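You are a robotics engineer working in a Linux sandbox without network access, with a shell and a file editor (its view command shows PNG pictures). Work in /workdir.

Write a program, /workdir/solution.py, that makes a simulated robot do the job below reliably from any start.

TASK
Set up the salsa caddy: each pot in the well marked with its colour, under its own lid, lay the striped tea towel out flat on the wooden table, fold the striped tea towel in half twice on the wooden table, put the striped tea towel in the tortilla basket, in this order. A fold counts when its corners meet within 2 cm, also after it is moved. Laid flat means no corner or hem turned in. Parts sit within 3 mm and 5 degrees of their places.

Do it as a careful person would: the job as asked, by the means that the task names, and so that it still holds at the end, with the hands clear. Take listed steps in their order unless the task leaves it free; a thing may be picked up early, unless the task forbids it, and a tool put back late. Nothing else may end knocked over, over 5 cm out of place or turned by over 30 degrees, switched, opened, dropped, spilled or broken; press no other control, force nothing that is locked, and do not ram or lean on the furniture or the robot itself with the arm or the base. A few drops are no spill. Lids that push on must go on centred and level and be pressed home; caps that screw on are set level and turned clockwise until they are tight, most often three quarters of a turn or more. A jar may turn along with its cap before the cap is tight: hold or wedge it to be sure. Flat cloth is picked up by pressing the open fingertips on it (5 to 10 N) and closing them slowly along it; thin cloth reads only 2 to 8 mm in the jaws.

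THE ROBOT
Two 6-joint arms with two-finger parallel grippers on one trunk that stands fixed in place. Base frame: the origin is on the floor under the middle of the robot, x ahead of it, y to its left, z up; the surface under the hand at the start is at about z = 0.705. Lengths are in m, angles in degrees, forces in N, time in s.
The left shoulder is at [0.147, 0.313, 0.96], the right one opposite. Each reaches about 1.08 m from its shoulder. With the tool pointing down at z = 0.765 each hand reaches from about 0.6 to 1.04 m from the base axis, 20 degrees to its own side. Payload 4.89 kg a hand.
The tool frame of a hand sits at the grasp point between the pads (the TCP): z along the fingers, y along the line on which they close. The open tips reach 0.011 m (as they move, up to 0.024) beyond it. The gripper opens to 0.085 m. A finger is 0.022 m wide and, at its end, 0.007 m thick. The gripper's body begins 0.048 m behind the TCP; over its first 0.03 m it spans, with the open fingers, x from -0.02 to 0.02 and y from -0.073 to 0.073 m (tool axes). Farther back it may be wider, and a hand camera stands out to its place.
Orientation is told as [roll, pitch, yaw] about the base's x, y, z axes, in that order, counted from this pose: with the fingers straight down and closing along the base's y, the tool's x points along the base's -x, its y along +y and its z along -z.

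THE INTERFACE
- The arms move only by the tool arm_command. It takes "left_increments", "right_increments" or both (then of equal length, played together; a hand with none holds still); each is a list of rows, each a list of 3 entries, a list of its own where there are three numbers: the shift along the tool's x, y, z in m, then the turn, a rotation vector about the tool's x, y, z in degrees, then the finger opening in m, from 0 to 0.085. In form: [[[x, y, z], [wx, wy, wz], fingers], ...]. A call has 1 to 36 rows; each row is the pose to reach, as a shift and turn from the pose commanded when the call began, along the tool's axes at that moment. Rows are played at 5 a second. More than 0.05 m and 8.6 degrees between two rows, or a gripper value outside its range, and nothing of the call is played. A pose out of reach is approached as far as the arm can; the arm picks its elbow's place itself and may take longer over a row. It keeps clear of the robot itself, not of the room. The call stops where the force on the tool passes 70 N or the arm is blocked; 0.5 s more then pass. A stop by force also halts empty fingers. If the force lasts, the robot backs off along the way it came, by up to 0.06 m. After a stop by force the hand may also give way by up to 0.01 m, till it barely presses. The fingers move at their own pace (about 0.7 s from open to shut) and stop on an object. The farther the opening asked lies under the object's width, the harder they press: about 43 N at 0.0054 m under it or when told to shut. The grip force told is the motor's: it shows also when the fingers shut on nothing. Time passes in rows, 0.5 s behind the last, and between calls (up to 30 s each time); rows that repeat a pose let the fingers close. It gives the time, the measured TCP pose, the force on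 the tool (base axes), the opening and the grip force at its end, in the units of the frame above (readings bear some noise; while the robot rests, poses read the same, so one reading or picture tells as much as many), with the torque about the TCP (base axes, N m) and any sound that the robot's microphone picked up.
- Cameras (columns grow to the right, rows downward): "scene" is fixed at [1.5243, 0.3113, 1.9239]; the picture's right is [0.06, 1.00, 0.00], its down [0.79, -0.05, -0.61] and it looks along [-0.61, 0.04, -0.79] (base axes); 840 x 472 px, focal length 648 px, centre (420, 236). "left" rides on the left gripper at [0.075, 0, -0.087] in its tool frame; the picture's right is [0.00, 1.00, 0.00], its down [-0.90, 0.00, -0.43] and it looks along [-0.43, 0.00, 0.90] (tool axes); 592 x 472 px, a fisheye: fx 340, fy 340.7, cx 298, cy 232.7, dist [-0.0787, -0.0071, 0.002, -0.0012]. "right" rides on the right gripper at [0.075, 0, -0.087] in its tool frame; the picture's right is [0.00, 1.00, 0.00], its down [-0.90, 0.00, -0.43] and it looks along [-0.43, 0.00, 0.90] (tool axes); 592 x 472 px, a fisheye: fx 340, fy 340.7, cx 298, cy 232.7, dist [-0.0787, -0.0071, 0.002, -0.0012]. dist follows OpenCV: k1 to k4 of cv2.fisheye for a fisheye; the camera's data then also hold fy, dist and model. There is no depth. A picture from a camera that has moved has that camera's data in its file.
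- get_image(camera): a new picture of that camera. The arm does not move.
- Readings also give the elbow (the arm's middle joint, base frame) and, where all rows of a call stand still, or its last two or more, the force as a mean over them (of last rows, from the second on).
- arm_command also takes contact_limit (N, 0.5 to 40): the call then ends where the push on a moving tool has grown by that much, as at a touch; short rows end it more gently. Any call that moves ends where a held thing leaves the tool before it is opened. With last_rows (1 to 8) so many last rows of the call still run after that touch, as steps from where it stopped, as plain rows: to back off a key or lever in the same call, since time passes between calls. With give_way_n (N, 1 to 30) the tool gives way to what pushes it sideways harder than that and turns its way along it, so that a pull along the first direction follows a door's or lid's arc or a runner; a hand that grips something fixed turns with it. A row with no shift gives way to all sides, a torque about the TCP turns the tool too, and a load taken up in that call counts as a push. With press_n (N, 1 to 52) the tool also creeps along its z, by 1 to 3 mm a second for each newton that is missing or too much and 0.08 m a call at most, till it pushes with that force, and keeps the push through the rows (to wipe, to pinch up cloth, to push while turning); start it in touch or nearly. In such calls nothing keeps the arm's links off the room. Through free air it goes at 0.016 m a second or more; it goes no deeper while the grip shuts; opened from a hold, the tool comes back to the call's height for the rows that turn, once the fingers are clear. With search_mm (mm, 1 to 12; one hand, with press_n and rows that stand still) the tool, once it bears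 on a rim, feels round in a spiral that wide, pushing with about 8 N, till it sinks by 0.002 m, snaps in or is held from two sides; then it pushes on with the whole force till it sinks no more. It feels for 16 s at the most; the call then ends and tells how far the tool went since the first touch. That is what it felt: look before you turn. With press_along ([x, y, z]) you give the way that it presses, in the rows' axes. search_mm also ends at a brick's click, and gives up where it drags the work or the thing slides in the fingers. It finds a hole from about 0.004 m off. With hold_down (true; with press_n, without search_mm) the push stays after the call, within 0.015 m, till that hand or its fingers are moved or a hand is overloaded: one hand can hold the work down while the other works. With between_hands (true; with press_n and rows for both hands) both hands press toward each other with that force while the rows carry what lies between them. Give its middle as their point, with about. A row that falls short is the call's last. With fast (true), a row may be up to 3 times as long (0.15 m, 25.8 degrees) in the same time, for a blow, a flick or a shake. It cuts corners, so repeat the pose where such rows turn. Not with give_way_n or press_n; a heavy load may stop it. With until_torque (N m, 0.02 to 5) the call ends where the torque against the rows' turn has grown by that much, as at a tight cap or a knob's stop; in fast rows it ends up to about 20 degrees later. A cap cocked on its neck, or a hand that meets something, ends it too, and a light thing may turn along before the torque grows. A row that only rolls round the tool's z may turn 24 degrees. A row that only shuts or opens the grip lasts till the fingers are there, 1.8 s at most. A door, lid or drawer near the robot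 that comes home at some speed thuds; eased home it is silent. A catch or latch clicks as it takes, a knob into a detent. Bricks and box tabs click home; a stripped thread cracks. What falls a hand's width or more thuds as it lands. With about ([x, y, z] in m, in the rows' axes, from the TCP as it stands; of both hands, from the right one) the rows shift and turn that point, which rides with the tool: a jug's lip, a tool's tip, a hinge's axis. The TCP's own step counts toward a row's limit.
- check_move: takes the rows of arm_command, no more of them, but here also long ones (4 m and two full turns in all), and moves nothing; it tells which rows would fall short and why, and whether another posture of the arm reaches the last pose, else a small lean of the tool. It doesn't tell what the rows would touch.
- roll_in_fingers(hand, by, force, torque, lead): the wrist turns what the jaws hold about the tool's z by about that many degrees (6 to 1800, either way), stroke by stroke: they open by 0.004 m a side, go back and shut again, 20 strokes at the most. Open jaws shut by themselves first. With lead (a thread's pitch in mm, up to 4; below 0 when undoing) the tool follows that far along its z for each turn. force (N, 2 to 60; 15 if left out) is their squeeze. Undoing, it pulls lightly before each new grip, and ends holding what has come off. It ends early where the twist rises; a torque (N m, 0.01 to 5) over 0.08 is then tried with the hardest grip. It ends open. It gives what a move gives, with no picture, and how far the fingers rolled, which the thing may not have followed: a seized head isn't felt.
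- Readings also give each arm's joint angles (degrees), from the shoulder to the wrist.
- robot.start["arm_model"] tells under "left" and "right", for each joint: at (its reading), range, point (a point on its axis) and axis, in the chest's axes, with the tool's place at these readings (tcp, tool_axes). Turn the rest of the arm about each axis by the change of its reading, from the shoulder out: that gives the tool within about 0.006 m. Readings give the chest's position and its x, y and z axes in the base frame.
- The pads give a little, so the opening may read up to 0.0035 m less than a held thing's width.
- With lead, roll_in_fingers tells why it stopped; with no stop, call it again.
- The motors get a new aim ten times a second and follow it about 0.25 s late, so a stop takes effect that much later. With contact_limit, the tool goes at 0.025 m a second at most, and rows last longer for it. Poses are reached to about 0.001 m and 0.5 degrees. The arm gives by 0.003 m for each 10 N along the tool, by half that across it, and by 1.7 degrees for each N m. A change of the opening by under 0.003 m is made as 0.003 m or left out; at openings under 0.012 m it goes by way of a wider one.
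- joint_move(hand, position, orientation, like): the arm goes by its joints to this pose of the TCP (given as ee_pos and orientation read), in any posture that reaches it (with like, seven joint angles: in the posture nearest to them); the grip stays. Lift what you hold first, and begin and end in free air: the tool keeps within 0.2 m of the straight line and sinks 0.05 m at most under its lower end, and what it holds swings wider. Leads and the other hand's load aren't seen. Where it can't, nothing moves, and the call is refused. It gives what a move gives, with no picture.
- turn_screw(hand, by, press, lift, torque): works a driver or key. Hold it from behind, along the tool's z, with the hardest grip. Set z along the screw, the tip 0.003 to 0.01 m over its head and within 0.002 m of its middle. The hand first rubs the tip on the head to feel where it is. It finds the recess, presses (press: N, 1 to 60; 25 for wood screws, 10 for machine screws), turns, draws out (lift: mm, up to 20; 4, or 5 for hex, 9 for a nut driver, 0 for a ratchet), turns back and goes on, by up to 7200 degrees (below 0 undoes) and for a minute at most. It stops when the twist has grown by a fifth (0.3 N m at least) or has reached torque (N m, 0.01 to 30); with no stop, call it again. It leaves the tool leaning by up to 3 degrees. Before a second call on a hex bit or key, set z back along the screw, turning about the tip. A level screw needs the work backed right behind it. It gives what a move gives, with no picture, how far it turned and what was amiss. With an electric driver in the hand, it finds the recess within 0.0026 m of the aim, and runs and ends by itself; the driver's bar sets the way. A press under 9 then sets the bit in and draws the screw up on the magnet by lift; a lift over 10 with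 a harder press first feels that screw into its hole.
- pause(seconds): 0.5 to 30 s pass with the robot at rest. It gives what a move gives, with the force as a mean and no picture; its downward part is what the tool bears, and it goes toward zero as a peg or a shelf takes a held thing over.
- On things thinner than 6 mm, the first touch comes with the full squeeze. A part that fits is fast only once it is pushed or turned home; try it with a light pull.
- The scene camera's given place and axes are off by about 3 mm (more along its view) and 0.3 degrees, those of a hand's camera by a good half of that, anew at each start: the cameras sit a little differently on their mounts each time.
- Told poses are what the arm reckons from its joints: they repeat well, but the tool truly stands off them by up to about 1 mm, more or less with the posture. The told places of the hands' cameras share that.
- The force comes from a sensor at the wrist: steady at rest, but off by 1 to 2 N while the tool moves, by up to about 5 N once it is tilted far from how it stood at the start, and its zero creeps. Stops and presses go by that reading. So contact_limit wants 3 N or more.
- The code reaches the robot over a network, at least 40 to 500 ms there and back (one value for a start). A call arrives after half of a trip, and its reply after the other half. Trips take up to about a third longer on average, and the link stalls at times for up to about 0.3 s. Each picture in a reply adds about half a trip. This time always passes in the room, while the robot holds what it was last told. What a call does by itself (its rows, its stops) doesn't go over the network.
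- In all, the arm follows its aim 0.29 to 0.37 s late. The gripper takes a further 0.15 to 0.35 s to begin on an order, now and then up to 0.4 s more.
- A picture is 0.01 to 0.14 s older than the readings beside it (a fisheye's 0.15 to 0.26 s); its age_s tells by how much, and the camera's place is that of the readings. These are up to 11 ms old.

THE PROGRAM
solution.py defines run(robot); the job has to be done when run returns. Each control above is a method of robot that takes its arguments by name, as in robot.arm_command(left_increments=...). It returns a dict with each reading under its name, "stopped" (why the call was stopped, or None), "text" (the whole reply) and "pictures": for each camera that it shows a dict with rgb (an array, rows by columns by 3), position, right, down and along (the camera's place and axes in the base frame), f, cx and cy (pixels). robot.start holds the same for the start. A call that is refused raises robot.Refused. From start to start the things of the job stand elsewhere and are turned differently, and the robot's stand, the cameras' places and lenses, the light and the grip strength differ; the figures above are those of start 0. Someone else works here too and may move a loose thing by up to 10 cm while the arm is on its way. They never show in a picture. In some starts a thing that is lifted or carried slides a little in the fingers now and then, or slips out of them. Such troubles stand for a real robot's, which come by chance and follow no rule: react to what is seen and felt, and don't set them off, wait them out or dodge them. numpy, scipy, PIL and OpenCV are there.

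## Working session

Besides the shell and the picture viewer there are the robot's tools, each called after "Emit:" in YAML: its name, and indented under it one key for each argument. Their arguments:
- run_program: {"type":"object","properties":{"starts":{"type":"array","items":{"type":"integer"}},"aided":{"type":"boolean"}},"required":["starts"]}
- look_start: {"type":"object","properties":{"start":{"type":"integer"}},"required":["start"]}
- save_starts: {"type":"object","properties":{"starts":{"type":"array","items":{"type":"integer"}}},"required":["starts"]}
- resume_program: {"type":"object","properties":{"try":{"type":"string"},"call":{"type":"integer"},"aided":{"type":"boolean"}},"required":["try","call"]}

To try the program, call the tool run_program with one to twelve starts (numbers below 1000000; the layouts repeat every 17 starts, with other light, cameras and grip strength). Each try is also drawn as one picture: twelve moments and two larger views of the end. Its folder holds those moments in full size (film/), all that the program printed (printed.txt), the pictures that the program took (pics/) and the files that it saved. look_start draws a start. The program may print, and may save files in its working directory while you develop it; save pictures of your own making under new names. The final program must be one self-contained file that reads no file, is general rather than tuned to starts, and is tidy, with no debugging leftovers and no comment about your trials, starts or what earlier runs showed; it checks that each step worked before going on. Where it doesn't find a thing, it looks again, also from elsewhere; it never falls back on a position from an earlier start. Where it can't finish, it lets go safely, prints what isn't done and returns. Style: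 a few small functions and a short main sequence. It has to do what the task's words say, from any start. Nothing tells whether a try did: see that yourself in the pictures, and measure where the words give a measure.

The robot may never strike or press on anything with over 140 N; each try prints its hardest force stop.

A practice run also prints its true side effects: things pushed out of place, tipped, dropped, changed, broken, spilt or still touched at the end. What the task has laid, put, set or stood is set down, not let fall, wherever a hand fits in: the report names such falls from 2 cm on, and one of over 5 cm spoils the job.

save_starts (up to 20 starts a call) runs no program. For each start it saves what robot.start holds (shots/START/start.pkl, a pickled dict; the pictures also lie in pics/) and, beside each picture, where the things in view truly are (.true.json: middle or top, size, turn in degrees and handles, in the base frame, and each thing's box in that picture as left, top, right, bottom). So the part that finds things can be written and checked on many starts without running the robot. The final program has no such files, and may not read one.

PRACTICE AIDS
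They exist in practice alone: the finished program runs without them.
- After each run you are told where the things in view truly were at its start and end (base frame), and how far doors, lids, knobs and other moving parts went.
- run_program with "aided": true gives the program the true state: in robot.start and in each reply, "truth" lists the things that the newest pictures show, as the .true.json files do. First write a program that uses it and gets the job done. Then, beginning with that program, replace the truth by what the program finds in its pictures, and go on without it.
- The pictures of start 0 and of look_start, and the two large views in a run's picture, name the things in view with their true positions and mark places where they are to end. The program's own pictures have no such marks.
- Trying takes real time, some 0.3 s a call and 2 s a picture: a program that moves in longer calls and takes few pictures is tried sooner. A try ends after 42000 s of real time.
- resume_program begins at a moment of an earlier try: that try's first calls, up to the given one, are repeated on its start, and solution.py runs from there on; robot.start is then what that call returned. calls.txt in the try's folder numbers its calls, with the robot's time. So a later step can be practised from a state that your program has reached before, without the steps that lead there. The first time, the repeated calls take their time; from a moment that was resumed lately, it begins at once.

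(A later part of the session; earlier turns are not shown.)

Emit:
run_program:
  starts: [86,87,88,89,90,91,92,93,94,95,96,97]
  aided: true

```text
start 86: the program ran to its end; ended at 589 s after 254 calls; force stops 0; side effects: taco towel is still touched; picture: runs/080_start86/film.png
truly, at the start (base frame, m): salsa pot middle [0.835, 0.53, 0.738], turned -90.0 degrees; salsa lid middle [0.746, 0.4, 0.727], turned 36.0 degrees; salsa pot middle [0.835, 0.444, 0.738], turned -90.0 degrees; salsa lid middle [0.752, 0.609, 0.728], turned -80.0 degrees; salsa pot middle [0.835, 0.616, 0.738], turned -90.0 degrees; salsa lid middle [0.739, 0.53, 0.728], turned -90.0 degrees; striped tea towel middle [0.657, 0.198, 0.732], its own corners [[0.635, 0.168, 0.706], [0.633, 0.309, 0.706], [0.696, 0.272, 0.726], [0.679, 0.057, 0.706]], 18% lying open; wooden table top [0.836, -0.136, 0.705], turned 0.0 degrees; tortilla basket top [0.961, 0.187, 0.709], turned -96.0 degrees; salsa caddy middle [0.617, 0.52, 0.717], turned -90.0 degrees; salsa pot board middle [0.787, 0.53, 0.709], turned -90.0 degrees; teal gym shorts middle [0.62, -0.283, 0.74], its own corners (two of the hem, then the upper outer ends) [[0.669, -0.294, 0.706], [0.664, -0.177, 0.706], [0.553, -0.164, 0.71], [0.53, -0.312, 0.707]], the middle of its top edge [0.599, -0.206, 0.706], 18% lying open
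truly, at the end (base frame, m): salsa pot middle [0.835, 0.53, 0.738], turned -90.0 degrees; salsa lid middle [0.746, 0.4, 0.727], turned 36.0 degrees; salsa pot middle [0.835, 0.444, 0.738], turned -90.0 degrees; salsa lid middle [0.752, 0.609, 0.728], turned -80.0 degrees; salsa pot middle [0.835, 0.616, 0.738], turned -90.0 degrees; salsa lid middle [0.739, 0.53, 0.728], turned -90.0 degrees; striped tea towel middle [0.685, 0.268, 0.776], its own corners [[0.769, 0.338, 0.911], [0.665, 0.194, 0.706], [0.598, 0.118, 0.74], [0.713, 0.389, 0.714]], 19% lying open; wooden table top [0.836, -0.136, 0.705], turned 0.0 degrees; tortilla basket top [0.98, 0.19, 0.709], turned -90.0 degrees; salsa pot board middle [0.787, 0.53, 0.709], turned -90.0 degrees; salsa caddy middle [0.617, 0.52, 0.717], turned -90.0 degrees; tortilla basket middle [0.98, 0.19, 0.725], turned -90.0 degrees; teal gym shorts middle [0.62, -0.283, 0.74], its own corners (two of the hem, then the upper outer ends) [[0.669, -0.294, 0.706], [0.664, -0.177, 0.706], [0.553, -0.164, 0.71], [0.53, -0.312, 0.707]], the middle of its top edge [0.599, -0.206, 0.706], 18% lying open; coffee mill drawer middle [0.818, -0.27, 0.737], slid to 0.0 (shut 0.0, open 0.075); coffee pad middle [0.95, -0.175, 0.723], turned 0.0 degrees; coffee pad middle [0.95, -0.175, 0.711], turned 0.0 degrees
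truly, parts that move: coffee mill crank turns from 0 (shut) to 360 (open) degrees: 0 at the start, 0 to 0 on the way, 0 at the end; coffee mill drawer slides from 0 (shut) to 75 (open) mm: 0 at the start, 0 to 0 on the way, 0 at the end
#139 7, 14, TIME UP at 254

start 87: the program ran to its end; ended at 523 s after 235 calls; force stops 0; side effects: taco towel is still touched; picture: runs/080_start87/film.png
truly, at the start (base frame, m): salsa pot middle [0.735, 0.63, 0.738], turned -90.0 degrees; salsa lid middle [0.639, 0.544, 0.728], turned -90.0 degrees; salsa pot middle [0.716, 0.495, 0.735], turned -168.0 degrees; salsa lid middle [0.637, 0.769, 0.725], turned -113.0 degrees; salsa pot middle [0.755, 0.721, 0.738], turned -54.0 degrees; salsa lid middle [0.624, 0.647, 0.728], turned -161.0 degrees; striped tea towel middle [0.65, 0.265, 0.735], its own corners [[0.64, 0.231, 0.706], [0.638, 0.375, 0.711], [0.686, 0.345, 0.716], [0.655, 0.111, 0.706]], 19% lying open; wooden table top [0.736, -0.036, 0.705], turned 0.0 degrees; tortilla basket top [0.828, 0.291, 0.709], turned -85.0 degrees; salsa caddy middle [0.517, 0.62, 0.717], turned -90.0 degrees; teal gym shorts middle [0.52, -0.183, 0.74], its own corners (two of the hem, then the upper outer ends) [[0.569, -0.194, 0.706], [0.564, -0.077, 0.706], [0.453, -0.064, 0.71], [0.43, -0.212, 0.707]], the middle of its top edge [0.499, -0.106, 0.706], 18% lying open; coffee mill crank middle [0.74, -0.237, 0.903], turned to 0.0 degrees (shut 0.0, open 360.0); coffee mill middle [0.74, -0.17, 0.788], turned -90.0 degrees; coffee mill drawer middle [0.718, -0.17, 0.737], slid to 0.0 (shut 0.0, open 0.075); salsa pot board middle [0.687, 0.63, 0.709], turned -90.0 degrees; coffee pad middle [0.85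, -0.075, 0.723], turned 0.0 degrees
truly, at the end (base frame, m): salsa pot middle [0.735, 0.63, 0.738], turned -90.0 degrees; salsa lid middle [0.639, 0.544, 0.728], turned -90.0 degrees; salsa pot middle [0.716, 0.495, 0.735], turned -168.0 degrees; salsa lid middle [0.637, 0.769, 0.725], turned -113.0 degrees; salsa pot middle [0.755, 0.721, 0.738], turned -54.0 degrees; salsa lid middle [0.624, 0.647, 0.728], turned -161.0 degrees; striped tea towel middle [0.537, 0.22, 0.708], its own corners [[0.436, 0.379, 0.706], [0.433, 0.343, 0.718], [0.424, 0.091, 0.711], [0.431, 0.072, 0.712]], 49% lying open; wooden table top [0.736, -0.036, 0.705], turned 0.0 degrees; tortilla basket top [0.861, 0.291, 0.709], turned -90.0 degrees; tortilla basket middle [0.861, 0.291, 0.725], turned -90.0 degrees; coffee pad middle [0.85, -0.075, 0.723], turned 0.0 degrees; coffee pad middle [0.85, -0.075, 0.711], turned 0.0 degrees; coffee mill drawer middle [0.718, -0.17, 0.737], slid to 0.0 (shut 0.0, open 0.075); salsa caddy middle [0.517, 0.62, 0.717], turned -90.0 degrees; coffee mill middle [0.74, -0.17, 0.788], turned -90.0 degrees; teal gym shorts middle [0.52, -0.183, 0.74], its own corners (two of the hem, then the upper outer ends) [[0.569, -0.194, 0.706], [0.563, -0.076, 0.706], [0.453, -0.064, 0.71], [0.43, -0.212, 0.707]], the middle of its top edge [0.499, -0.106, 0.706], 18% lying open
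truly, parts that move: coffee mill crank turns from 0 (shut) to 360 (open) degrees: 0 at the start, 0 to 0 on the way, 0 at the end; coffee mill drawer slides from 0 (shut) to 75 (open) mm: 0 at the start, 0 to 0 on the way, 0 at the end
#223 16, TIME UP at 235

start 88: the program ran to its end; ended at 605 s after 257 calls; force stops 0; side effects: taco towel is still touched; picture: runs/080_start88/film.png
truly, at the start (base frame, m): salsa pot middle [0.844, 0.578, 0.738], turned -93.0 degrees; salsa lid middle [0.744, 0.497, 0.728], turned -93.0 degrees; salsa pot middle [0.824, 0.488, 0.738], turned 5.0 degrees; salsa lid middle [0.769, 0.674, 0.728], turned -80.0 degrees; salsa pot middle [0.849, 0.664, 0.738], turned -93.0 degrees; salsa lid middle [0.729, 0.573, 0.728], turned 91.0 degrees; striped tea towel middle [0.715, 0.18, 0.733], its own corners [[0.696, 0.145, 0.706], [0.665, 0.281, 0.706], [0.729, 0.262, 0.711], [0.722, 0.032, 0.706]], 22% lying open; wooden table top [0.836, -0.087, 0.705], turned 0.0 degrees; tortilla basket top [0.944, 0.252, 0.709], turned -80.0 degrees; teal gym shorts middle [0.62, -0.233, 0.74], its own corners (two of the hem, then the upper outer ends) [[0.669, -0.244, 0.706], [0.664, -0.127, 0.706], [0.553, -0.114, 0.71], [0.53, -0.262, 0.707]], the middle of its top edge [0.599, -0.156, 0.706], 18% lying open; coffee mill crank middle [0.84, -0.287, 0.903], turned to 0.0 degrees (shut 0.0, open 360.0); coffee mill drawer middle [0.818, -0.22, 0.737], slid to 0.0 (shut 0.0, open 0.075); coffee mill middle [0.84, -0.22, 0.788], turned -90.0 degrees; coffee pad middle [0.95, -0.125, 0.723], turned 0.0 degrees; coffee pad middle [0.95, -0.125, 0.711], turned 0.0 degrees; salsa caddy middle [0.617, 0.57, 0.717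], turned -90.0 degrees
truly, at the end (base frame, m): salsa pot middle [0.844, 0.578, 0.738], turned -93.0 degrees; salsa lid middle [0.744, 0.497, 0.728], turned -93.0 degrees; salsa pot middle [0.824, 0.488, 0.738], turned 5.0 degrees; salsa lid middle [0.769, 0.674, 0.728], turned -80.0 degrees; salsa pot middle [0.849, 0.664, 0.738], turned -93.0 degrees; salsa lid middle [0.729, 0.573, 0.728], turned 91.0 degrees; striped tea towel middle [0.657, 0.168, 0.708], its own corners [[0.506, -0.047, 0.706], [0.509, 0.388, 0.706], [0.796, 0.336, 0.706], [0.793, -0.003, 0.706]], 90% lying open; wooden table top [0.836, -0.087, 0.705], turned 0.0 degrees; tortilla basket top [0.98, 0.249, 0.709], turned -90.0 degrees; tortilla basket middle [0.98, 0.249, 0.725], turned -90.0 degrees; coffee pad middle [0.95, -0.125, 0.723], turned 0.0 degrees; coffee pad middle [0.95, -0.125, 0.711], turned 0.0 degrees; coffee mill drawer middle [0.818, -0.22, 0.737], slid to 0.0 (shut 0.0, open 0.075); coffee mill middle [0.84, -0.22, 0.788], turned -90.0 degrees; salsa pot board middle [0.797, 0.581, 0.709], turned -93.0 degrees; teal gym shorts middle [0.62, -0.233, 0.74], its own corners (two of the hem, then the upper outer ends) [[0.669, -0.244, 0.706], [0.663, -0.125, 0.706], [0.553, -0.114, 0.71], [0.53, -0.262, 0.707]], the middle of its top edge [0.599, -0.156, 0.706], 18% lying open
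truly, parts that move: coffee mill crank turns from 0 (shut) to 360 (open) degrees: 0 at the start, 0 to 0 on the way, 0 at the end; coffee mill drawer slides from 0 (shut) to 75 (open) mm: 0 at the start, 0 to 0 on the way, 0 at the end
#111 4, 17, 14; ok TIME UP at 257

start 89: the program ran to its end; ended at 554 s after 247 calls; force stops 0; side effects: taco towel is still touched; picture: runs/080_start89/film.png
truly, at the start (base frame, m): salsa pot middle [0.785, 0.58, 0.738], turned -90.0 degrees; salsa lid middle [0.689, 0.494, 0.728], turned -90.0 degrees; salsa pot middle [0.785, 0.494, 0.738], turned -90.0 degrees; salsa lid middle [0.661, 0.715, 0.725], turned 174.0 degrees; salsa pot middle [0.788, 0.656, 0.738], turned -117.0 degrees; salsa lid middle [0.689, 0.58, 0.728], turned -90.0 degrees; striped tea towel middle [0.706, 0.189, 0.733], its own corners [[0.687, 0.161, 0.706], [0.684, 0.311, 0.706], [0.757, 0.246, 0.725], [0.712, 0.014, 0.706]], 20% lying open; wooden table top [0.786, -0.087, 0.705], turned 0.0 degrees; tortilla basket top [0.892, 0.253, 0.709], turned -99.0 degrees; salsa caddy middle [0.567, 0.57, 0.717], turned -90.0 degrees; salsa pot board middle [0.737, 0.58, 0.709], turned -90.0 degrees; teal gym shorts middle [0.57, -0.233, 0.74], its own corners (two of the hem, then the upper outer ends) [[0.619, -0.244, 0.706], [0.614, -0.127, 0.706], [0.503, -0.114, 0.71], [0.48, -0.262, 0.707]], the middle of its top edge [0.549, -0.156, 0.706], 18% lying open; coffee mill crank middle [0.79, -0.287, 0.903], turned to 0.0 degrees (shut 0.0, open 360.0); coffee mill drawer middle [0.768, -0.22, 0.737], slid to 0.0 (shut 0.0, open 0.075); coffee mill middle [0.79, -0.22, 0.788], turned -90.0 degrees; coffee pad middle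 [0.9, -0.125, 0.723], turned 0.0 degrees
truly, at the end (base frame, m): salsa pot middle [0.785, 0.58, 0.738], turned -90.0 degrees; salsa lid middle [0.689, 0.494, 0.728], turned -90.0 degrees; salsa pot middle [0.785, 0.494, 0.738], turned -90.0 degrees; salsa lid middle [0.661, 0.715, 0.725], turned 174.0 degrees; salsa pot middle [0.788, 0.656, 0.738], turned -117.0 degrees; salsa lid middle [0.689, 0.58, 0.728], turned -90.0 degrees; striped tea towel middle [0.53, 0.192, 0.713], its own corners [[0.692, 0.085, 0.706], [0.486, 0.42, 0.706], [0.626, 0.341, 0.706], [0.506, -0.017, 0.739]], 47% lying open; wooden table top [0.786, -0.087, 0.705], turned 0.0 degrees; tortilla basket top [0.927, 0.252, 0.709], turned -90.0 degrees; teal gym shorts middle [0.57, -0.233, 0.74], its own corners (two of the hem, then the upper outer ends) [[0.619, -0.244, 0.706], [0.614, -0.126, 0.706], [0.503, -0.114, 0.71], [0.48, -0.262, 0.707]], the middle of its top edge [0.549, -0.156, 0.706], 18% lying open; salsa caddy middle [0.567, 0.57, 0.717], turned -90.0 degrees; salsa pot board middle [0.737, 0.58, 0.709], turned -90.0 degrees; coffee mill drawer middle [0.768, -0.22, 0.737], slid to 0.0 (shut 0.0, open 0.075); coffee mill middle [0.79, -0.22, 0.788], turned -90.0 degrees; coffee pad middle [0.9, -0.125, 0.723], turned 0.0 degrees; coffee pad middle [0.9, -0.125, 0.711], turned 0.0 degrees
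truly, parts that move: coffee mill crank turns from 0 (shut) to 360 (open) degrees: 0 at the start, 0 to 0 on the way, 0 at the end; coffee mill drawer slides from 0 (shut) to 75 (open) mm: 0 at the start, 0 to 0 on the way, 0 at the end
#128 6, 12, 40; TIME UP at 247

start 90: the program ran to its end; ended at 527 s after 232 calls; force stops 0; side effects: taco towel is still touched; picture: runs/080_start90/film.png
truly, at the start (base frame, m): salsa pot middle [0.668, 0.537, 0.738], turned 88.0 degrees; salsa lid middle [0.574, 0.394, 0.726], turned -50.0 degrees; salsa pot middle [0.686, 0.415, 0.738], turned -78.0 degrees; salsa lid middle [0.568, 0.658, 0.726], turned 167.0 degrees; salsa pot middle [0.668, 0.665, 0.736], turned 127.0 degrees; salsa lid middle [0.57, 0.539, 0.728], turned -133.0 degrees; striped tea towel middle [0.519, 0.18, 0.73], its own corners [[0.504, 0.141, 0.706], [0.494, 0.3, 0.706], [0.535, 0.242, 0.706], [0.531, 0.019, 0.706]], 22% lying open; wooden table top [0.686, -0.136, 0.705], turned 0.0 degrees; tortilla basket top [0.79, 0.19, 0.709], turned -87.0 degrees; salsa caddy middle [0.467, 0.52, 0.717], turned -90.0 degrees; salsa pot board middle [0.635, 0.531, 0.709], turned -87.0 degrees; coffee mill crank middle [0.69, -0.337, 0.903], turned to 0.0 degrees (shut 0.0, open 360.0); coffee mill middle [0.69, -0.27, 0.788], turned -90.0 degrees; coffee mill drawer middle [0.668, -0.27, 0.737], slid to 0.0 (shut 0.0, open 0.075); teal gym shorts middle [0.47, -0.283, 0.74], its own corners (two of the hem, then the upper outer ends) [[0.519, -0.294, 0.706], [0.514, -0.177, 0.706], [0.403, -0.164, 0.71], [0.38, -0.312, 0.707]], the middle of its top edge [0.449, -0.206, 0.706], 18% lying open; coffee pad middle [0.8,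 -0.175, 0.723], turned 0.0 degrees
truly, at the end (base frame, m): salsa pot middle [0.668, 0.537, 0.738], turned 88.0 degrees; salsa lid middle [0.574, 0.394, 0.726], turned -50.0 degrees; salsa pot middle [0.686, 0.415, 0.738], turned -78.0 degrees; salsa lid middle [0.568, 0.658, 0.726], turned 167.0 degrees; salsa pot middle [0.668, 0.665, 0.736], turned 127.0 degrees; salsa lid middle [0.57, 0.539, 0.728], turned -133.0 degrees; striped tea towel middle [0.445, 0.133, 0.72], its own corners [[0.43, -0.061, 0.712], [0.484, 0.032, 0.71], [0.425, 0.242, 0.706], [0.548, 0.117, 0.706]], 27% lying open; wooden table top [0.686, -0.136, 0.705], turned 0.0 degrees; tortilla basket top [0.823, 0.191, 0.709], turned -90.0 degrees; salsa caddy middle [0.467, 0.52, 0.717], turned -90.0 degrees; teal gym shorts middle [0.47, -0.283, 0.74], its own corners (two of the hem, then the upper outer ends) [[0.519, -0.294, 0.706], [0.513, -0.176, 0.706], [0.403, -0.164, 0.71], [0.38, -0.312, 0.707]], the middle of its top edge [0.449, -0.206, 0.706], 18% lying open; salsa pot board middle [0.635, 0.531, 0.709], turned -87.0 degrees; coffee mill drawer middle [0.668, -0.27, 0.737], slid to 0.0 (shut 0.0, open 0.075); coffee mill middle [0.69, -0.27, 0.788], turned -90.0 degrees; coffee pad middle [0.8, -0.175, 0.723], turned 0.0 degrees; coffee pad middle [0.8, -0.175, 0.711], turned 0.0 degrees
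truly, parts that move: coffee mill crank turns from 0 (shut) to 360 (open) degrees: 0 at the start, 0 to 0 on the way, 0 at the end; coffee mill drawer slides from 0 (shut) to 75 (open) mm: 0 at the start, 0 to 0 on the way, 0 at the end
#105 3, 280, 247, TIME UP at 232

start 91: the program ran to its end; ended at 521 s after 222 calls; force stops 0; side effects: none; picture: runs/080_start91/film.png
truly, at the start (base frame, m): salsa pot middle [0.737, 0.612, 0.738], turned -93.0 degrees; salsa lid middle [0.643, 0.516, 0.728], turned -67.0 degrees; salsa pot middle [0.748, 0.507, 0.738], turned 168.0 degrees; salsa lid middle [0.652, 0.727, 0.728], turned -26.0 degrees; salsa pot middle [0.752, 0.727, 0.738], turned 32.0 degrees; salsa lid middle [0.658, 0.635, 0.728], turned -1.0 degrees; striped tea towel middle [0.627, 0.284, 0.729], its own corners [[0.61, 0.241, 0.706], [0.643, 0.396, 0.712], [0.658, 0.333, 0.706], [0.609, 0.143, 0.706]], 20% lying open; wooden table top [0.736, -0.036, 0.705], turned 0.0 degrees; tortilla basket top [0.842, 0.288, 0.709], turned -78.0 degrees; salsa caddy middle [0.517, 0.62, 0.717], turned -90.0 degrees; teal gym shorts middle [0.52, -0.183, 0.74], its own corners (two of the hem, then the upper outer ends) [[0.569, -0.194, 0.706], [0.564, -0.077, 0.706], [0.453, -0.064, 0.71], [0.43, -0.212, 0.707]], the middle of its top edge [0.499, -0.106, 0.706], 18% lying open; coffee mill crank middle [0.74, -0.237, 0.903], turned to 0.0 degrees (shut 0.0, open 360.0); coffee mill drawer middle [0.718, -0.17, 0.737], slid to 0.0 (shut 0.0, open 0.075); coffee mill middle [0.74, -0.17, 0.788], turned -90.0 degrees; salsa pot board middle [0.689, 0.615, 0.709], turned -93.0 degrees
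truly, at the end (base frame, m): salsa pot middle [0.737, 0.612, 0.738], turned -93.0 degrees; salsa lid middle [0.643, 0.516, 0.728], turned -67.0 degrees; salsa pot middle [0.748, 0.507, 0.738], turned 168.0 degrees; salsa lid middle [0.652, 0.727, 0.728], turned -26.0 degrees; salsa pot middle [0.752, 0.727, 0.738], turned 32.0 degrees; salsa lid middle [0.658, 0.635, 0.728], turned -1.0 degrees; striped tea towel middle [0.487, 0.233, 0.708], its own corners [[0.443, -0.033, 0.713], [0.626, 0.329, 0.706], [0.471, 0.488, 0.706], [0.648, 0.141, 0.72]], 57% lying open; wooden table top [0.736, -0.036, 0.705], turned 0.0 degrees; tortilla basket top [0.877, 0.288, 0.709], turned -90.0 degrees; coffee mill crank middle [0.74, -0.237, 0.903], turned to 0.0 degrees (shut 0.0, open 360.0); teal gym shorts middle [0.52, -0.183, 0.74], its own corners (two of the hem, then the upper outer ends) [[0.569, -0.194, 0.706], [0.564, -0.076, 0.706], [0.453, -0.064, 0.71], [0.43, -0.212, 0.707]], the middle of its top edge [0.499, -0.106, 0.706], 18% lying open; coffee mill middle [0.74, -0.17, 0.788], turned -90.0 degrees; coffee mill drawer middle [0.718, -0.17, 0.737], slid to 0.0 (shut 0.0, open 0.075); mug middle [0.694, -0.331, 0.751], turned 150.0 degrees
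truly, parts that move: coffee mill crank turns from 0 (shut) to 360 (open) degrees: 0 at the start, 0 to 0 on the way, 0 at the end; coffee mill drawer slides from 0 (shut) to 75 (open) mm: 0 at the start, 0 to 0 on the way, 0 at the end
TIME UP at 222

start 92: the program ran to its end; ended at 589 s after 262 calls; force stops 0; side effects: taco towel is still touched; picture: runs/080_start92/film.png
truly, at the start (base frame, m): salsa pot middle [0.735, 0.63, 0.738], turned -90.0 degrees; salsa lid middle [0.677, 0.514, 0.728], turned 101.0 degrees; salsa pot middle [0.757, 0.524, 0.738], turned -99.0 degrees; salsa lid middle [0.65, 0.721, 0.728], turned -100.0 degrees; salsa pot middle [0.734, 0.727, 0.738], turned 57.0 degrees; salsa lid middle [0.619, 0.637, 0.728], turned -12.0 degrees; striped tea towel middle [0.596, 0.256, 0.73], its own corners [[0.599, 0.232, 0.706], [0.556, 0.372, 0.706], [0.637, 0.335, 0.706], [0.606, 0.098, 0.706]], 21% lying open; wooden table top [0.736, -0.036, 0.705], turned 0.0 degrees; tortilla basket top [0.828, 0.291, 0.709], turned -82.0 degrees; salsa caddy middle [0.517, 0.62, 0.717], turned -90.0 degrees; teal gym shorts middle [0.52, -0.183, 0.74], its own corners (two of the hem, then the upper outer ends) [[0.569, -0.194, 0.706], [0.564, -0.077, 0.706], [0.453, -0.064, 0.71], [0.43, -0.212, 0.707]], the middle of its top edge [0.499, -0.106, 0.706], 18% lying open; salsa pot board middle [0.687, 0.63, 0.709], turned -90.0 degrees; coffee mill crank middle [0.74, -0.237, 0.903], turned to 0.0 degrees (shut 0.0, open 360.0)
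truly, at the end (base frame, m): salsa pot middle [0.735, 0.63, 0.738], turned -90.0 degrees; salsa lid middle [0.677, 0.514, 0.728], turned 101.0 degrees; salsa pot middle [0.757, 0.524, 0.738], turned -99.0 degrees; salsa lid middle [0.65, 0.721, 0.728], turned -100.0 degrees; salsa pot middle [0.734, 0.727, 0.738], turned 57.0 degrees; salsa lid middle [0.619, 0.637, 0.728], turned -12.0 degrees; striped tea towel middle [0.56, 0.246, 0.708], its own corners [[0.406, 0.039, 0.707], [0.421, 0.351, 0.706], [0.714, 0.346, 0.706], [0.717, 0.043, 0.706]], 84% lying open; wooden table top [0.736, -0.036, 0.705], turned 0.0 degrees; tortilla basket top [0.865, 0.289, 0.709], turned -90.0 degrees; salsa caddy middle [0.517, 0.62, 0.717], turned -90.0 degrees; teal gym shorts middle [0.52, -0.183, 0.74], its own corners (two of the hem, then the upper outer ends) [[0.569, -0.194, 0.706], [0.564, -0.076, 0.706], [0.453, -0.064, 0.71], [0.43, -0.212, 0.707]], the middle of its top edge [0.499, -0.106, 0.706], 18% lying open; salsa pot board middle [0.687, 0.63, 0.709], turned -90.0 degrees; coffee mill drawer middle [0.718, -0.17, 0.737], slid to 0.0 (shut 0.0, open 0.075); coffee mill middle [0.74, -0.17, 0.788], turned -90.0 degrees; coffee pad middle [0.85, -0.075, 0.723], turned 0.0 degrees; coffee pad middle [0.85, -0.075, 0.711], turned 0.0 degrees
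truly, parts that move: coffee mill crank turns from 0 (shut) to 360 (open) degrees: 0 at the start, 0 to 0 on the way, 0 at the end; coffee mill drawer slides from 0 (shut) to 75 (open) mm: 0 at the start, 0 to 0 on the way, 0 at the end
#91 6, 10, 10; ok TIME UP at 262

start 93: the program ran to its end; ended at 547 s after 227 calls; force stops 0; side effects: taco towel is still touched; picture: runs/080_start93/film.png
truly, at the start (base frame, m): salsa pot middle [0.685, 0.623, 0.738], turned 18.0 degrees; salsa lid middle [0.602, 0.464, 0.728], turned 112.0 degrees; salsa pot middle [0.713, 0.458, 0.738], turned -118.0 degrees; salsa lid middle [0.589, 0.666, 0.728], turned -90.0 degrees; salsa pot middle [0.696, 0.7, 0.738], turned 4.0 degrees; salsa lid middle [0.589, 0.58, 0.728], turned -90.0 degrees; striped tea towel middle [0.604, 0.187, 0.729], its own corners [[0.586, 0.158, 0.706], [0.581, 0.313, 0.706], [0.641, 0.274, 0.706], [0.611, 0.032, 0.706]], 20% lying open; wooden table top [0.686, -0.087, 0.705], turned 0.0 degrees; tortilla basket top [0.802, 0.242, 0.709], turned -81.0 degrees; coffee mill crank middle [0.69, -0.287, 0.903], turned to 0.0 degrees (shut 0.0, open 360.0); coffee mill middle [0.69, -0.22, 0.788], turned -90.0 degrees; teal gym shorts middle [0.47, -0.233, 0.74], its own corners (two of the hem, then the upper outer ends) [[0.519, -0.244, 0.706], [0.514, -0.127, 0.706], [0.403, -0.114, 0.71], [0.38, -0.262, 0.707]], the middle of its top edge [0.449, -0.156, 0.706], 18% lying open; coffee mill drawer middle [0.668, -0.22, 0.737], slid to 0.0 (shut 0.0, open 0.075); salsa caddy middle [0.467, 0.57, 0.717], turned -90.0 degrees; coffee pad middle [0.8, -0.125, 0.723], turned 0.0 degrees; coffee pad middle [0.8, -0.125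, 0.711], turned 0.0 degrees
truly, at the end (base frame, m): salsa pot middle [0.685, 0.623, 0.738], turned 18.0 degrees; salsa lid middle [0.602, 0.464, 0.728], turned 112.0 degrees; salsa pot middle [0.713, 0.458, 0.738], turned -118.0 degrees; salsa lid middle [0.589, 0.666, 0.728], turned -90.0 degrees; salsa pot middle [0.696, 0.7, 0.738], turned 4.0 degrees; salsa lid middle [0.589, 0.58, 0.728], turned -90.0 degrees; striped tea towel middle [0.434, 0.178, 0.719], its own corners [[0.405, 0.197, 0.706], [0.523, 0.223, 0.713], [0.404, 0.003, 0.706], [0.42, 0.037, 0.706]], 24% lying open; wooden table top [0.686, -0.087, 0.705], turned 0.0 degrees; tortilla basket top [0.826, 0.242, 0.709], turned -91.0 degrees; coffee mill crank middle [0.69, -0.287, 0.903], turned to 0.0 degrees (shut 0.0, open 360.0); tortilla basket middle [0.826, 0.242, 0.725], turned -91.0 degrees; salsa caddy middle [0.467, 0.57, 0.717], turned -90.0 degrees; teal gym shorts middle [0.47, -0.233, 0.74], its own corners (two of the hem, then the upper outer ends) [[0.519, -0.244, 0.706], [0.512, -0.124, 0.706], [0.402, -0.114, 0.71], [0.38, -0.262, 0.707]], the middle of its top edge [0.449, -0.156, 0.706], 18% lying open; salsa pot board middle [0.637, 0.58, 0.709], turned -90.0 degrees; coffee mill middle [0.69, -0.22, 0.788], turned -90.0 degrees; coffee mill drawer middle [0.668, -0.22, 0.737], slid to 0.0 (shut 0.0, open 0.075)
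truly, parts that move: coffee mill crank turns from 0 (shut) to 360 (open) degrees: 0 at the start, 0 to 0 on the way, 0 at the end; coffee mill drawer slides from 0 (shut) to 75 (open) mm: 0 at the start, 0 to 0 on the way, 0 at the end
#89 4, 11, TIME UP at 227

start 94: the program ran to its end; ended at 605 s after 292 calls; force stops 0; side effects: taco towel is still touched; picture: runs/080_start94/film.png
truly, at the start (base frame, m): salsa pot middle [0.786, 0.537, 0.738], turned -91.0 degrees; salsa lid middle [0.669, 0.428, 0.728], turned 15.0 degrees; salsa pot middle [0.794, 0.42, 0.738], turned -109.0 degrees; salsa lid middle [0.68, 0.649, 0.728], turned -58.0 degrees; salsa pot middle [0.776, 0.634, 0.738], turned -45.0 degrees; salsa lid middle [0.69, 0.538, 0.728], turned -91.0 degrees; striped tea towel middle [0.68, 0.192, 0.728], its own corners [[0.654, 0.154, 0.706], [0.657, 0.307, 0.706], [0.726, 0.266, 0.706], [0.72, 0.028, 0.706]], 23% lying open; wooden table top [0.786, -0.136, 0.705], turned 0.0 degrees; tortilla basket top [0.886, 0.213, 0.709], turned -87.0 degrees; teal gym shorts middle [0.57, -0.283, 0.74], its own corners (two of the hem, then the upper outer ends) [[0.619, -0.294, 0.706], [0.614, -0.177, 0.706], [0.503, -0.164, 0.71], [0.48, -0.312, 0.707]], the middle of its top edge [0.549, -0.206, 0.706], 18% lying open; coffee mill crank middle [0.79, -0.337, 0.903], turned to 0.0 degrees (shut 0.0, open 360.0); salsa caddy middle [0.567, 0.52, 0.717], turned -90.0 degrees; coffee mill middle [0.79, -0.27, 0.788], turned -90.0 degrees; coffee mill drawer middle [0.768, -0.27, 0.737], slid to 0.0 (shut 0.0, open 0.075)
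truly, at the end (base frame, m): salsa pot middle [0.786, 0.537, 0.738], turned -91.0 degrees; salsa lid middle [0.669, 0.428, 0.728], turned 15.0 degrees; salsa pot middle [0.794, 0.42, 0.738], turned -109.0 degrees; salsa lid middle [0.68, 0.649, 0.728], turned -58.0 degrees; salsa pot middle [0.776, 0.634, 0.738], turned -45.0 degrees; salsa lid middle [0.69, 0.538, 0.728], turned -91.0 degrees; striped tea towel middle [0.384, 0.095, 0.708], its own corners [[0.381, -0.013, 0.633], [0.388, 0.007, 0.633], [0.377, 0.006, 0.635], [0.38, -0.011, 0.634]], 8% lying open; wooden table top [0.786, -0.136, 0.705], turned 0.0 degrees; tortilla basket top [0.922, 0.212, 0.709], turned -90.0 degrees; teal gym shorts middle [0.57, -0.283, 0.74], its own corners (two of the hem, then the upper outer ends) [[0.619, -0.294, 0.706], [0.614, -0.176, 0.706], [0.503, -0.164, 0.71], [0.48, -0.312, 0.707]], the middle of its top edge [0.549, -0.206, 0.706], 18% lying open; salsa caddy middle [0.567, 0.52, 0.717], turned -90.0 degrees
truly, parts that move: coffee mill crank turns from 0 (shut) to 360 (open) degrees: 0 at the start, 0 to 0 on the way, 0 at the end; coffee mill drawer slides from 0 (shut) to 75 (open) mm: 0 at the start, 0 to 0 on the way, 0 at the end
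#105 3, 24, 21; ok #270 10, TIME UP at 292

start 95: the program ran to its end; ended at 578 s after 257 calls; force stops 0; side effects: taco towel is still touched; picture: runs/080_start95/film.png
truly, at the start (base frame, m): salsa pot middle [0.84, 0.526, 0.738], turned -90.0 degrees; salsa lid middle [0.757, 0.396, 0.727], turned 8.0 degrees; salsa pot middle [0.877, 0.407, 0.738], turned -101.0 degrees; salsa lid middle [0.749, 0.641, 0.728], turned -177.0 degrees; salsa pot middle [0.84, 0.612, 0.738], turned -90.0 degrees; salsa lid middle [0.742, 0.552, 0.728], turned 23.0 degrees; striped tea towel middle [0.686, 0.158, 0.734], its own corners [[0.671, 0.12, 0.706], [0.642, 0.256, 0.706], [0.699, 0.236, 0.706], [0.69, 0.01, 0.706]], 21% lying open; wooden table top [0.836, -0.136, 0.705], turned 0.0 degrees; tortilla basket top [0.941, 0.186, 0.709], turned -94.0 degrees; teal gym shorts middle [0.62, -0.283, 0.74], its own corners (two of the hem, then the upper outer ends) [[0.669, -0.294, 0.706], [0.664, -0.177, 0.706], [0.553, -0.164, 0.71], [0.53, -0.312, 0.707]], the middle of its top edge [0.599, -0.206, 0.706], 18% lying open; salsa caddy middle [0.617, 0.52, 0.717], turned -90.0 degrees; coffee mill crank middle [0.84, -0.337, 0.903], turned to 0.0 degrees (shut 0.0, open 360.0); coffee mill drawer middle [0.818, -0.27, 0.737], slid to 0.0 (shut 0.0, open 0.075); coffee mill middle [0.84, -0.27, 0.788], turned -90.0 degrees
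truly, at the end (base frame, m): salsa pot middle [0.84, 0.526, 0.738], turned -90.0 degrees; salsa lid middle [0.757, 0.396, 0.727], turned 8.0 degrees; salsa pot middle [0.877, 0.407, 0.738], turned -101.0 degrees; salsa lid middle [0.749, 0.641, 0.728], turned -177.0 degrees; salsa pot middle [0.84, 0.612, 0.738], turned -90.0 degrees; salsa lid middle [0.742, 0.552, 0.728], turned 23.0 degrees; striped tea towel middle [0.659, 0.134, 0.713], its own corners [[0.506, -0.051, 0.72], [0.531, 0.292, 0.706], [0.812, 0.354, 0.706], [0.809, -0.077, 0.714]], 91% lying open; wooden table top [0.836, -0.136, 0.705], turned 0.0 degrees; tortilla basket top [0.977, 0.188, 0.709], turned -90.0 degrees; teal gym shorts middle [0.62, -0.283, 0.74], its own corners (two of the hem, then the upper outer ends) [[0.669, -0.294, 0.706], [0.663, -0.176, 0.706], [0.553, -0.164, 0.71], [0.53, -0.312, 0.707]], the middle of its top edge [0.599, -0.206, 0.706], 18% lying open; salsa caddy middle [0.617, 0.52, 0.717], turned -90.0 degrees; salsa pot board middle [0.792, 0.526, 0.709], turned -90.0 degrees; coffee mill drawer middle [0.818, -0.27, 0.737], slid to 0.0 (shut 0.0, open 0.075); coffee mill middle [0.84, -0.27, 0.788], turned -90.0 degrees; coffee pad middle [0.95, -0.175, 0.723], turned 0.0 degrees; coffee pad middle [0.95, -0.175, 0.711], turned 0.0 degrees
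truly, parts that move: coffee mill crank turns from 0 (shut) to 360 (open) degrees: 0 at the start, 0 to 0 on the way, 0 at the end; coffee mill drawer slides from 0 (shut) to 75 (open) mm: 0 at the start, 0 to 0 on the way, 0 at the end
#105 4, 38, 37; ok TIME UP at 257

start 96: the program ran to its end; ended at 601 s after 267 calls; force stops 0; side effects: taco towel is still touched; picture: runs/080_start96/film.png
truly, at the start (base frame, m): salsa pot middle [0.735, 0.58, 0.738], turned -90.0 degrees; salsa lid middle [0.624, 0.459, 0.728], turned -40.0 degrees; salsa pot middle [0.766, 0.445, 0.735], turned 34.0 degrees; salsa lid middle [0.621, 0.712, 0.726], turned -20.0 degrees; salsa pot middle [0.726, 0.699, 0.738], turned -149.0 degrees; salsa lid middle [0.639, 0.58, 0.728], turned -90.0 degrees; striped tea towel middle [0.569, 0.256, 0.729], its own corners [[0.554, 0.218, 0.706], [0.563, 0.37, 0.706], [0.601, 0.304, 0.706], [0.604, 0.1, 0.706]], 22% lying open; wooden table top [0.736, -0.087, 0.705], turned 0.0 degrees; tortilla basket top [0.876, 0.24, 0.709], turned -90.0 degrees; salsa caddy middle [0.517, 0.57, 0.717], turned -90.0 degrees; salsa pot board middle [0.687, 0.58, 0.709], turned -90.0 degrees; teal gym shorts middle [0.52, -0.233, 0.74], its own corners (two of the hem, then the upper outer ends) [[0.569, -0.244, 0.706], [0.564, -0.127, 0.706], [0.453, -0.114, 0.71], [0.43, -0.262, 0.707]], the middle of its top edge [0.499, -0.156, 0.706], 18% lying open; coffee mill crank middle [0.74, -0.287, 0.903], turned to 0.0 degrees (shut 0.0, open 360.0); coffee mill middle [0.74, -0.22, 0.788], turned -90.0 degrees; coffee mill drawer middle [0.718, -0.22, 0.737], slid to 0.0 (shut 0.0, open 0.075); coffee pad middle [0.85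, -0.125, 0.723], turned 0.0 degrees
truly, at the end (base frame, m): salsa pot middle [0.735, 0.58, 0.738], turned -90.0 degrees; salsa lid middle [0.624, 0.459, 0.728], turned -40.0 degrees; salsa pot middle [0.766, 0.445, 0.735], turned 34.0 degrees; salsa lid middle [0.621, 0.712, 0.726], turned -20.0 degrees; salsa pot middle [0.726, 0.699, 0.738], turned -149.0 degrees; salsa lid middle [0.639, 0.58, 0.728], turned -90.0 degrees; striped tea towel middle [0.533, 0.17, 0.708], its own corners [[0.431, 0.016, 0.706], [0.424, 0.039, 0.706], [0.417, 0.301, 0.71], [0.429, 0.321, 0.706]], 49% lying open; wooden table top [0.736, -0.087, 0.705], turned 0.0 degrees; tortilla basket top [0.872, 0.241, 0.709], turned -90.0 degrees; tortilla basket middle [0.872, 0.241, 0.725], turned -90.0 degrees; coffee pad middle [0.85, -0.125, 0.723], turned 0.0 degrees; coffee pad middle [0.85, -0.125, 0.711], turned 0.0 degrees; teal gym shorts middle [0.52, -0.233, 0.74], its own corners (two of the hem, then the upper outer ends) [[0.569, -0.244, 0.706], [0.564, -0.126, 0.706], [0.453, -0.114, 0.71], [0.43, -0.262, 0.707]], the middle of its top edge [0.499, -0.156, 0.706], 18% lying open; coffee mill drawer middle [0.718, -0.22, 0.737], slid to 0.0 (shut 0.0, open 0.075); salsa caddy middle [0.517, 0.57, 0.717], turned -90.0 degrees; coffee mill middle [0.74, -0.22, 0.788], turned -90.0 degrees
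truly, parts that move: coffee mill crank turns from 0 (shut) to 360 (open) degrees: 0 at the start, 0 to 0 on the way, 0 at the end; coffee mill drawer slides from 0 (shut) to 75 (open) mm: 0 at the start, 0 to 0 on the way, 0 at the end
#92 5, 33, 28; ok #256 9, TIME UP at 267

start 97: the program ran to its end; ended at 518 s after 214 calls; force stops 0; side effects: none; picture: runs/080_start97/film.png
truly, at the start (base frame, m): salsa pot middle [0.785, 0.615, 0.738], turned 134.0 degrees; salsa lid middle [0.668, 0.45, 0.726], turned 179.0 degrees; salsa pot middle [0.78, 0.519, 0.738], turned -5.0 degrees; salsa lid middle [0.689, 0.666, 0.728], turned -90.0 degrees; salsa pot middle [0.793, 0.7, 0.738], turned -11.0 degrees; salsa lid middle [0.689, 0.58, 0.728], turned -90.0 degrees; striped tea towel middle [0.6, 0.228, 0.731], its own corners [[0.593, 0.192, 0.706], [0.56, 0.331, 0.706], [0.618, 0.31, 0.706], [0.618, 0.078, 0.706]], 19% lying open; wooden table top [0.786, -0.087, 0.705], turned 0.0 degrees; tortilla basket top [0.889, 0.25, 0.709], turned -84.0 degrees; salsa caddy middle [0.567, 0.57, 0.717], turned -90.0 degrees; teal gym shorts middle [0.57, -0.233, 0.74], its own corners (two of the hem, then the upper outer ends) [[0.619, -0.244, 0.706], [0.614, -0.127, 0.706], [0.503, -0.114, 0.71], [0.48, -0.262, 0.707]], the middle of its top edge [0.549, -0.156, 0.706], 18% lying open; salsa pot board middle [0.737, 0.58, 0.709], turned -90.0 degrees; coffee mill drawer middle [0.768, -0.22, 0.737], slid to 0.0 (shut 0.0, open 0.075); coffee mill middle [0.79, -0.22, 0.788], turned -90.0 degrees; coffee mill crank middle [0.79, -0.287, 0.903], turned to 0.0 degrees (shut 0.0, open 360.0)
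truly, at the end (base frame, m): salsa pot middle [0.785, 0.615, 0.738], turned 134.0 degrees; salsa lid middle [0.668, 0.45, 0.726], turned 179.0 degrees; salsa pot middle [0.78, 0.519, 0.738], turned -5.0 degrees; salsa lid middle [0.689, 0.666, 0.728], turned -90.0 degrees; salsa pot middle [0.793, 0.7, 0.738], turned -11.0 degrees; salsa lid middle [0.689, 0.58, 0.728], turned -90.0 degrees; striped tea towel middle [0.894, 0.243, 0.713], its own corners [[0.818, 0.142, 0.717], [0.823, 0.138, 0.711], [0.876, 0.142, 0.728], [0.831, 0.149, 0.735]], 26% lying open; wooden table top [0.786, -0.087, 0.705], turned 0.0 degrees; tortilla basket top [0.889, 0.25, 0.709], turned -90.0 degrees; coffee mill crank middle [0.79, -0.287, 0.903], turned to 0.0 degrees (shut 0.0, open 360.0); tortilla basket middle [0.889, 0.25, 0.725], turned -90.0 degrees; teal gym shorts middle [0.57, -0.233, 0.74], its own corners (two of the hem, then the upper outer ends) [[0.619, -0.244, 0.706], [0.614, -0.126, 0.706], [0.503, -0.114, 0.71], [0.48, -0.262, 0.707]], the middle of its top edge [0.549, -0.156, 0.706], 18% lying open; coffee mill middle [0.79, -0.22, 0.788], turned -90.0 degrees; coffee mill drawer middle [0.768, -0.22, 0.737], slid to 0.0 (shut 0.0, open 0.075); mug middle [0.744, -0.381, 0.751], turned 150.0 degrees
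truly, parts that move: coffee mill drawer slides from 0 (shut) to 75 (open) mm: 0 at the start, 0 to 0 on the way, 0 at the end; coffee mill crank turns from 0 (shut) to 360 (open) degrees: 0 at the start, 0 to 0 on the way, 0 at the end
#156 5, 15, 59; ok The job is done.
```

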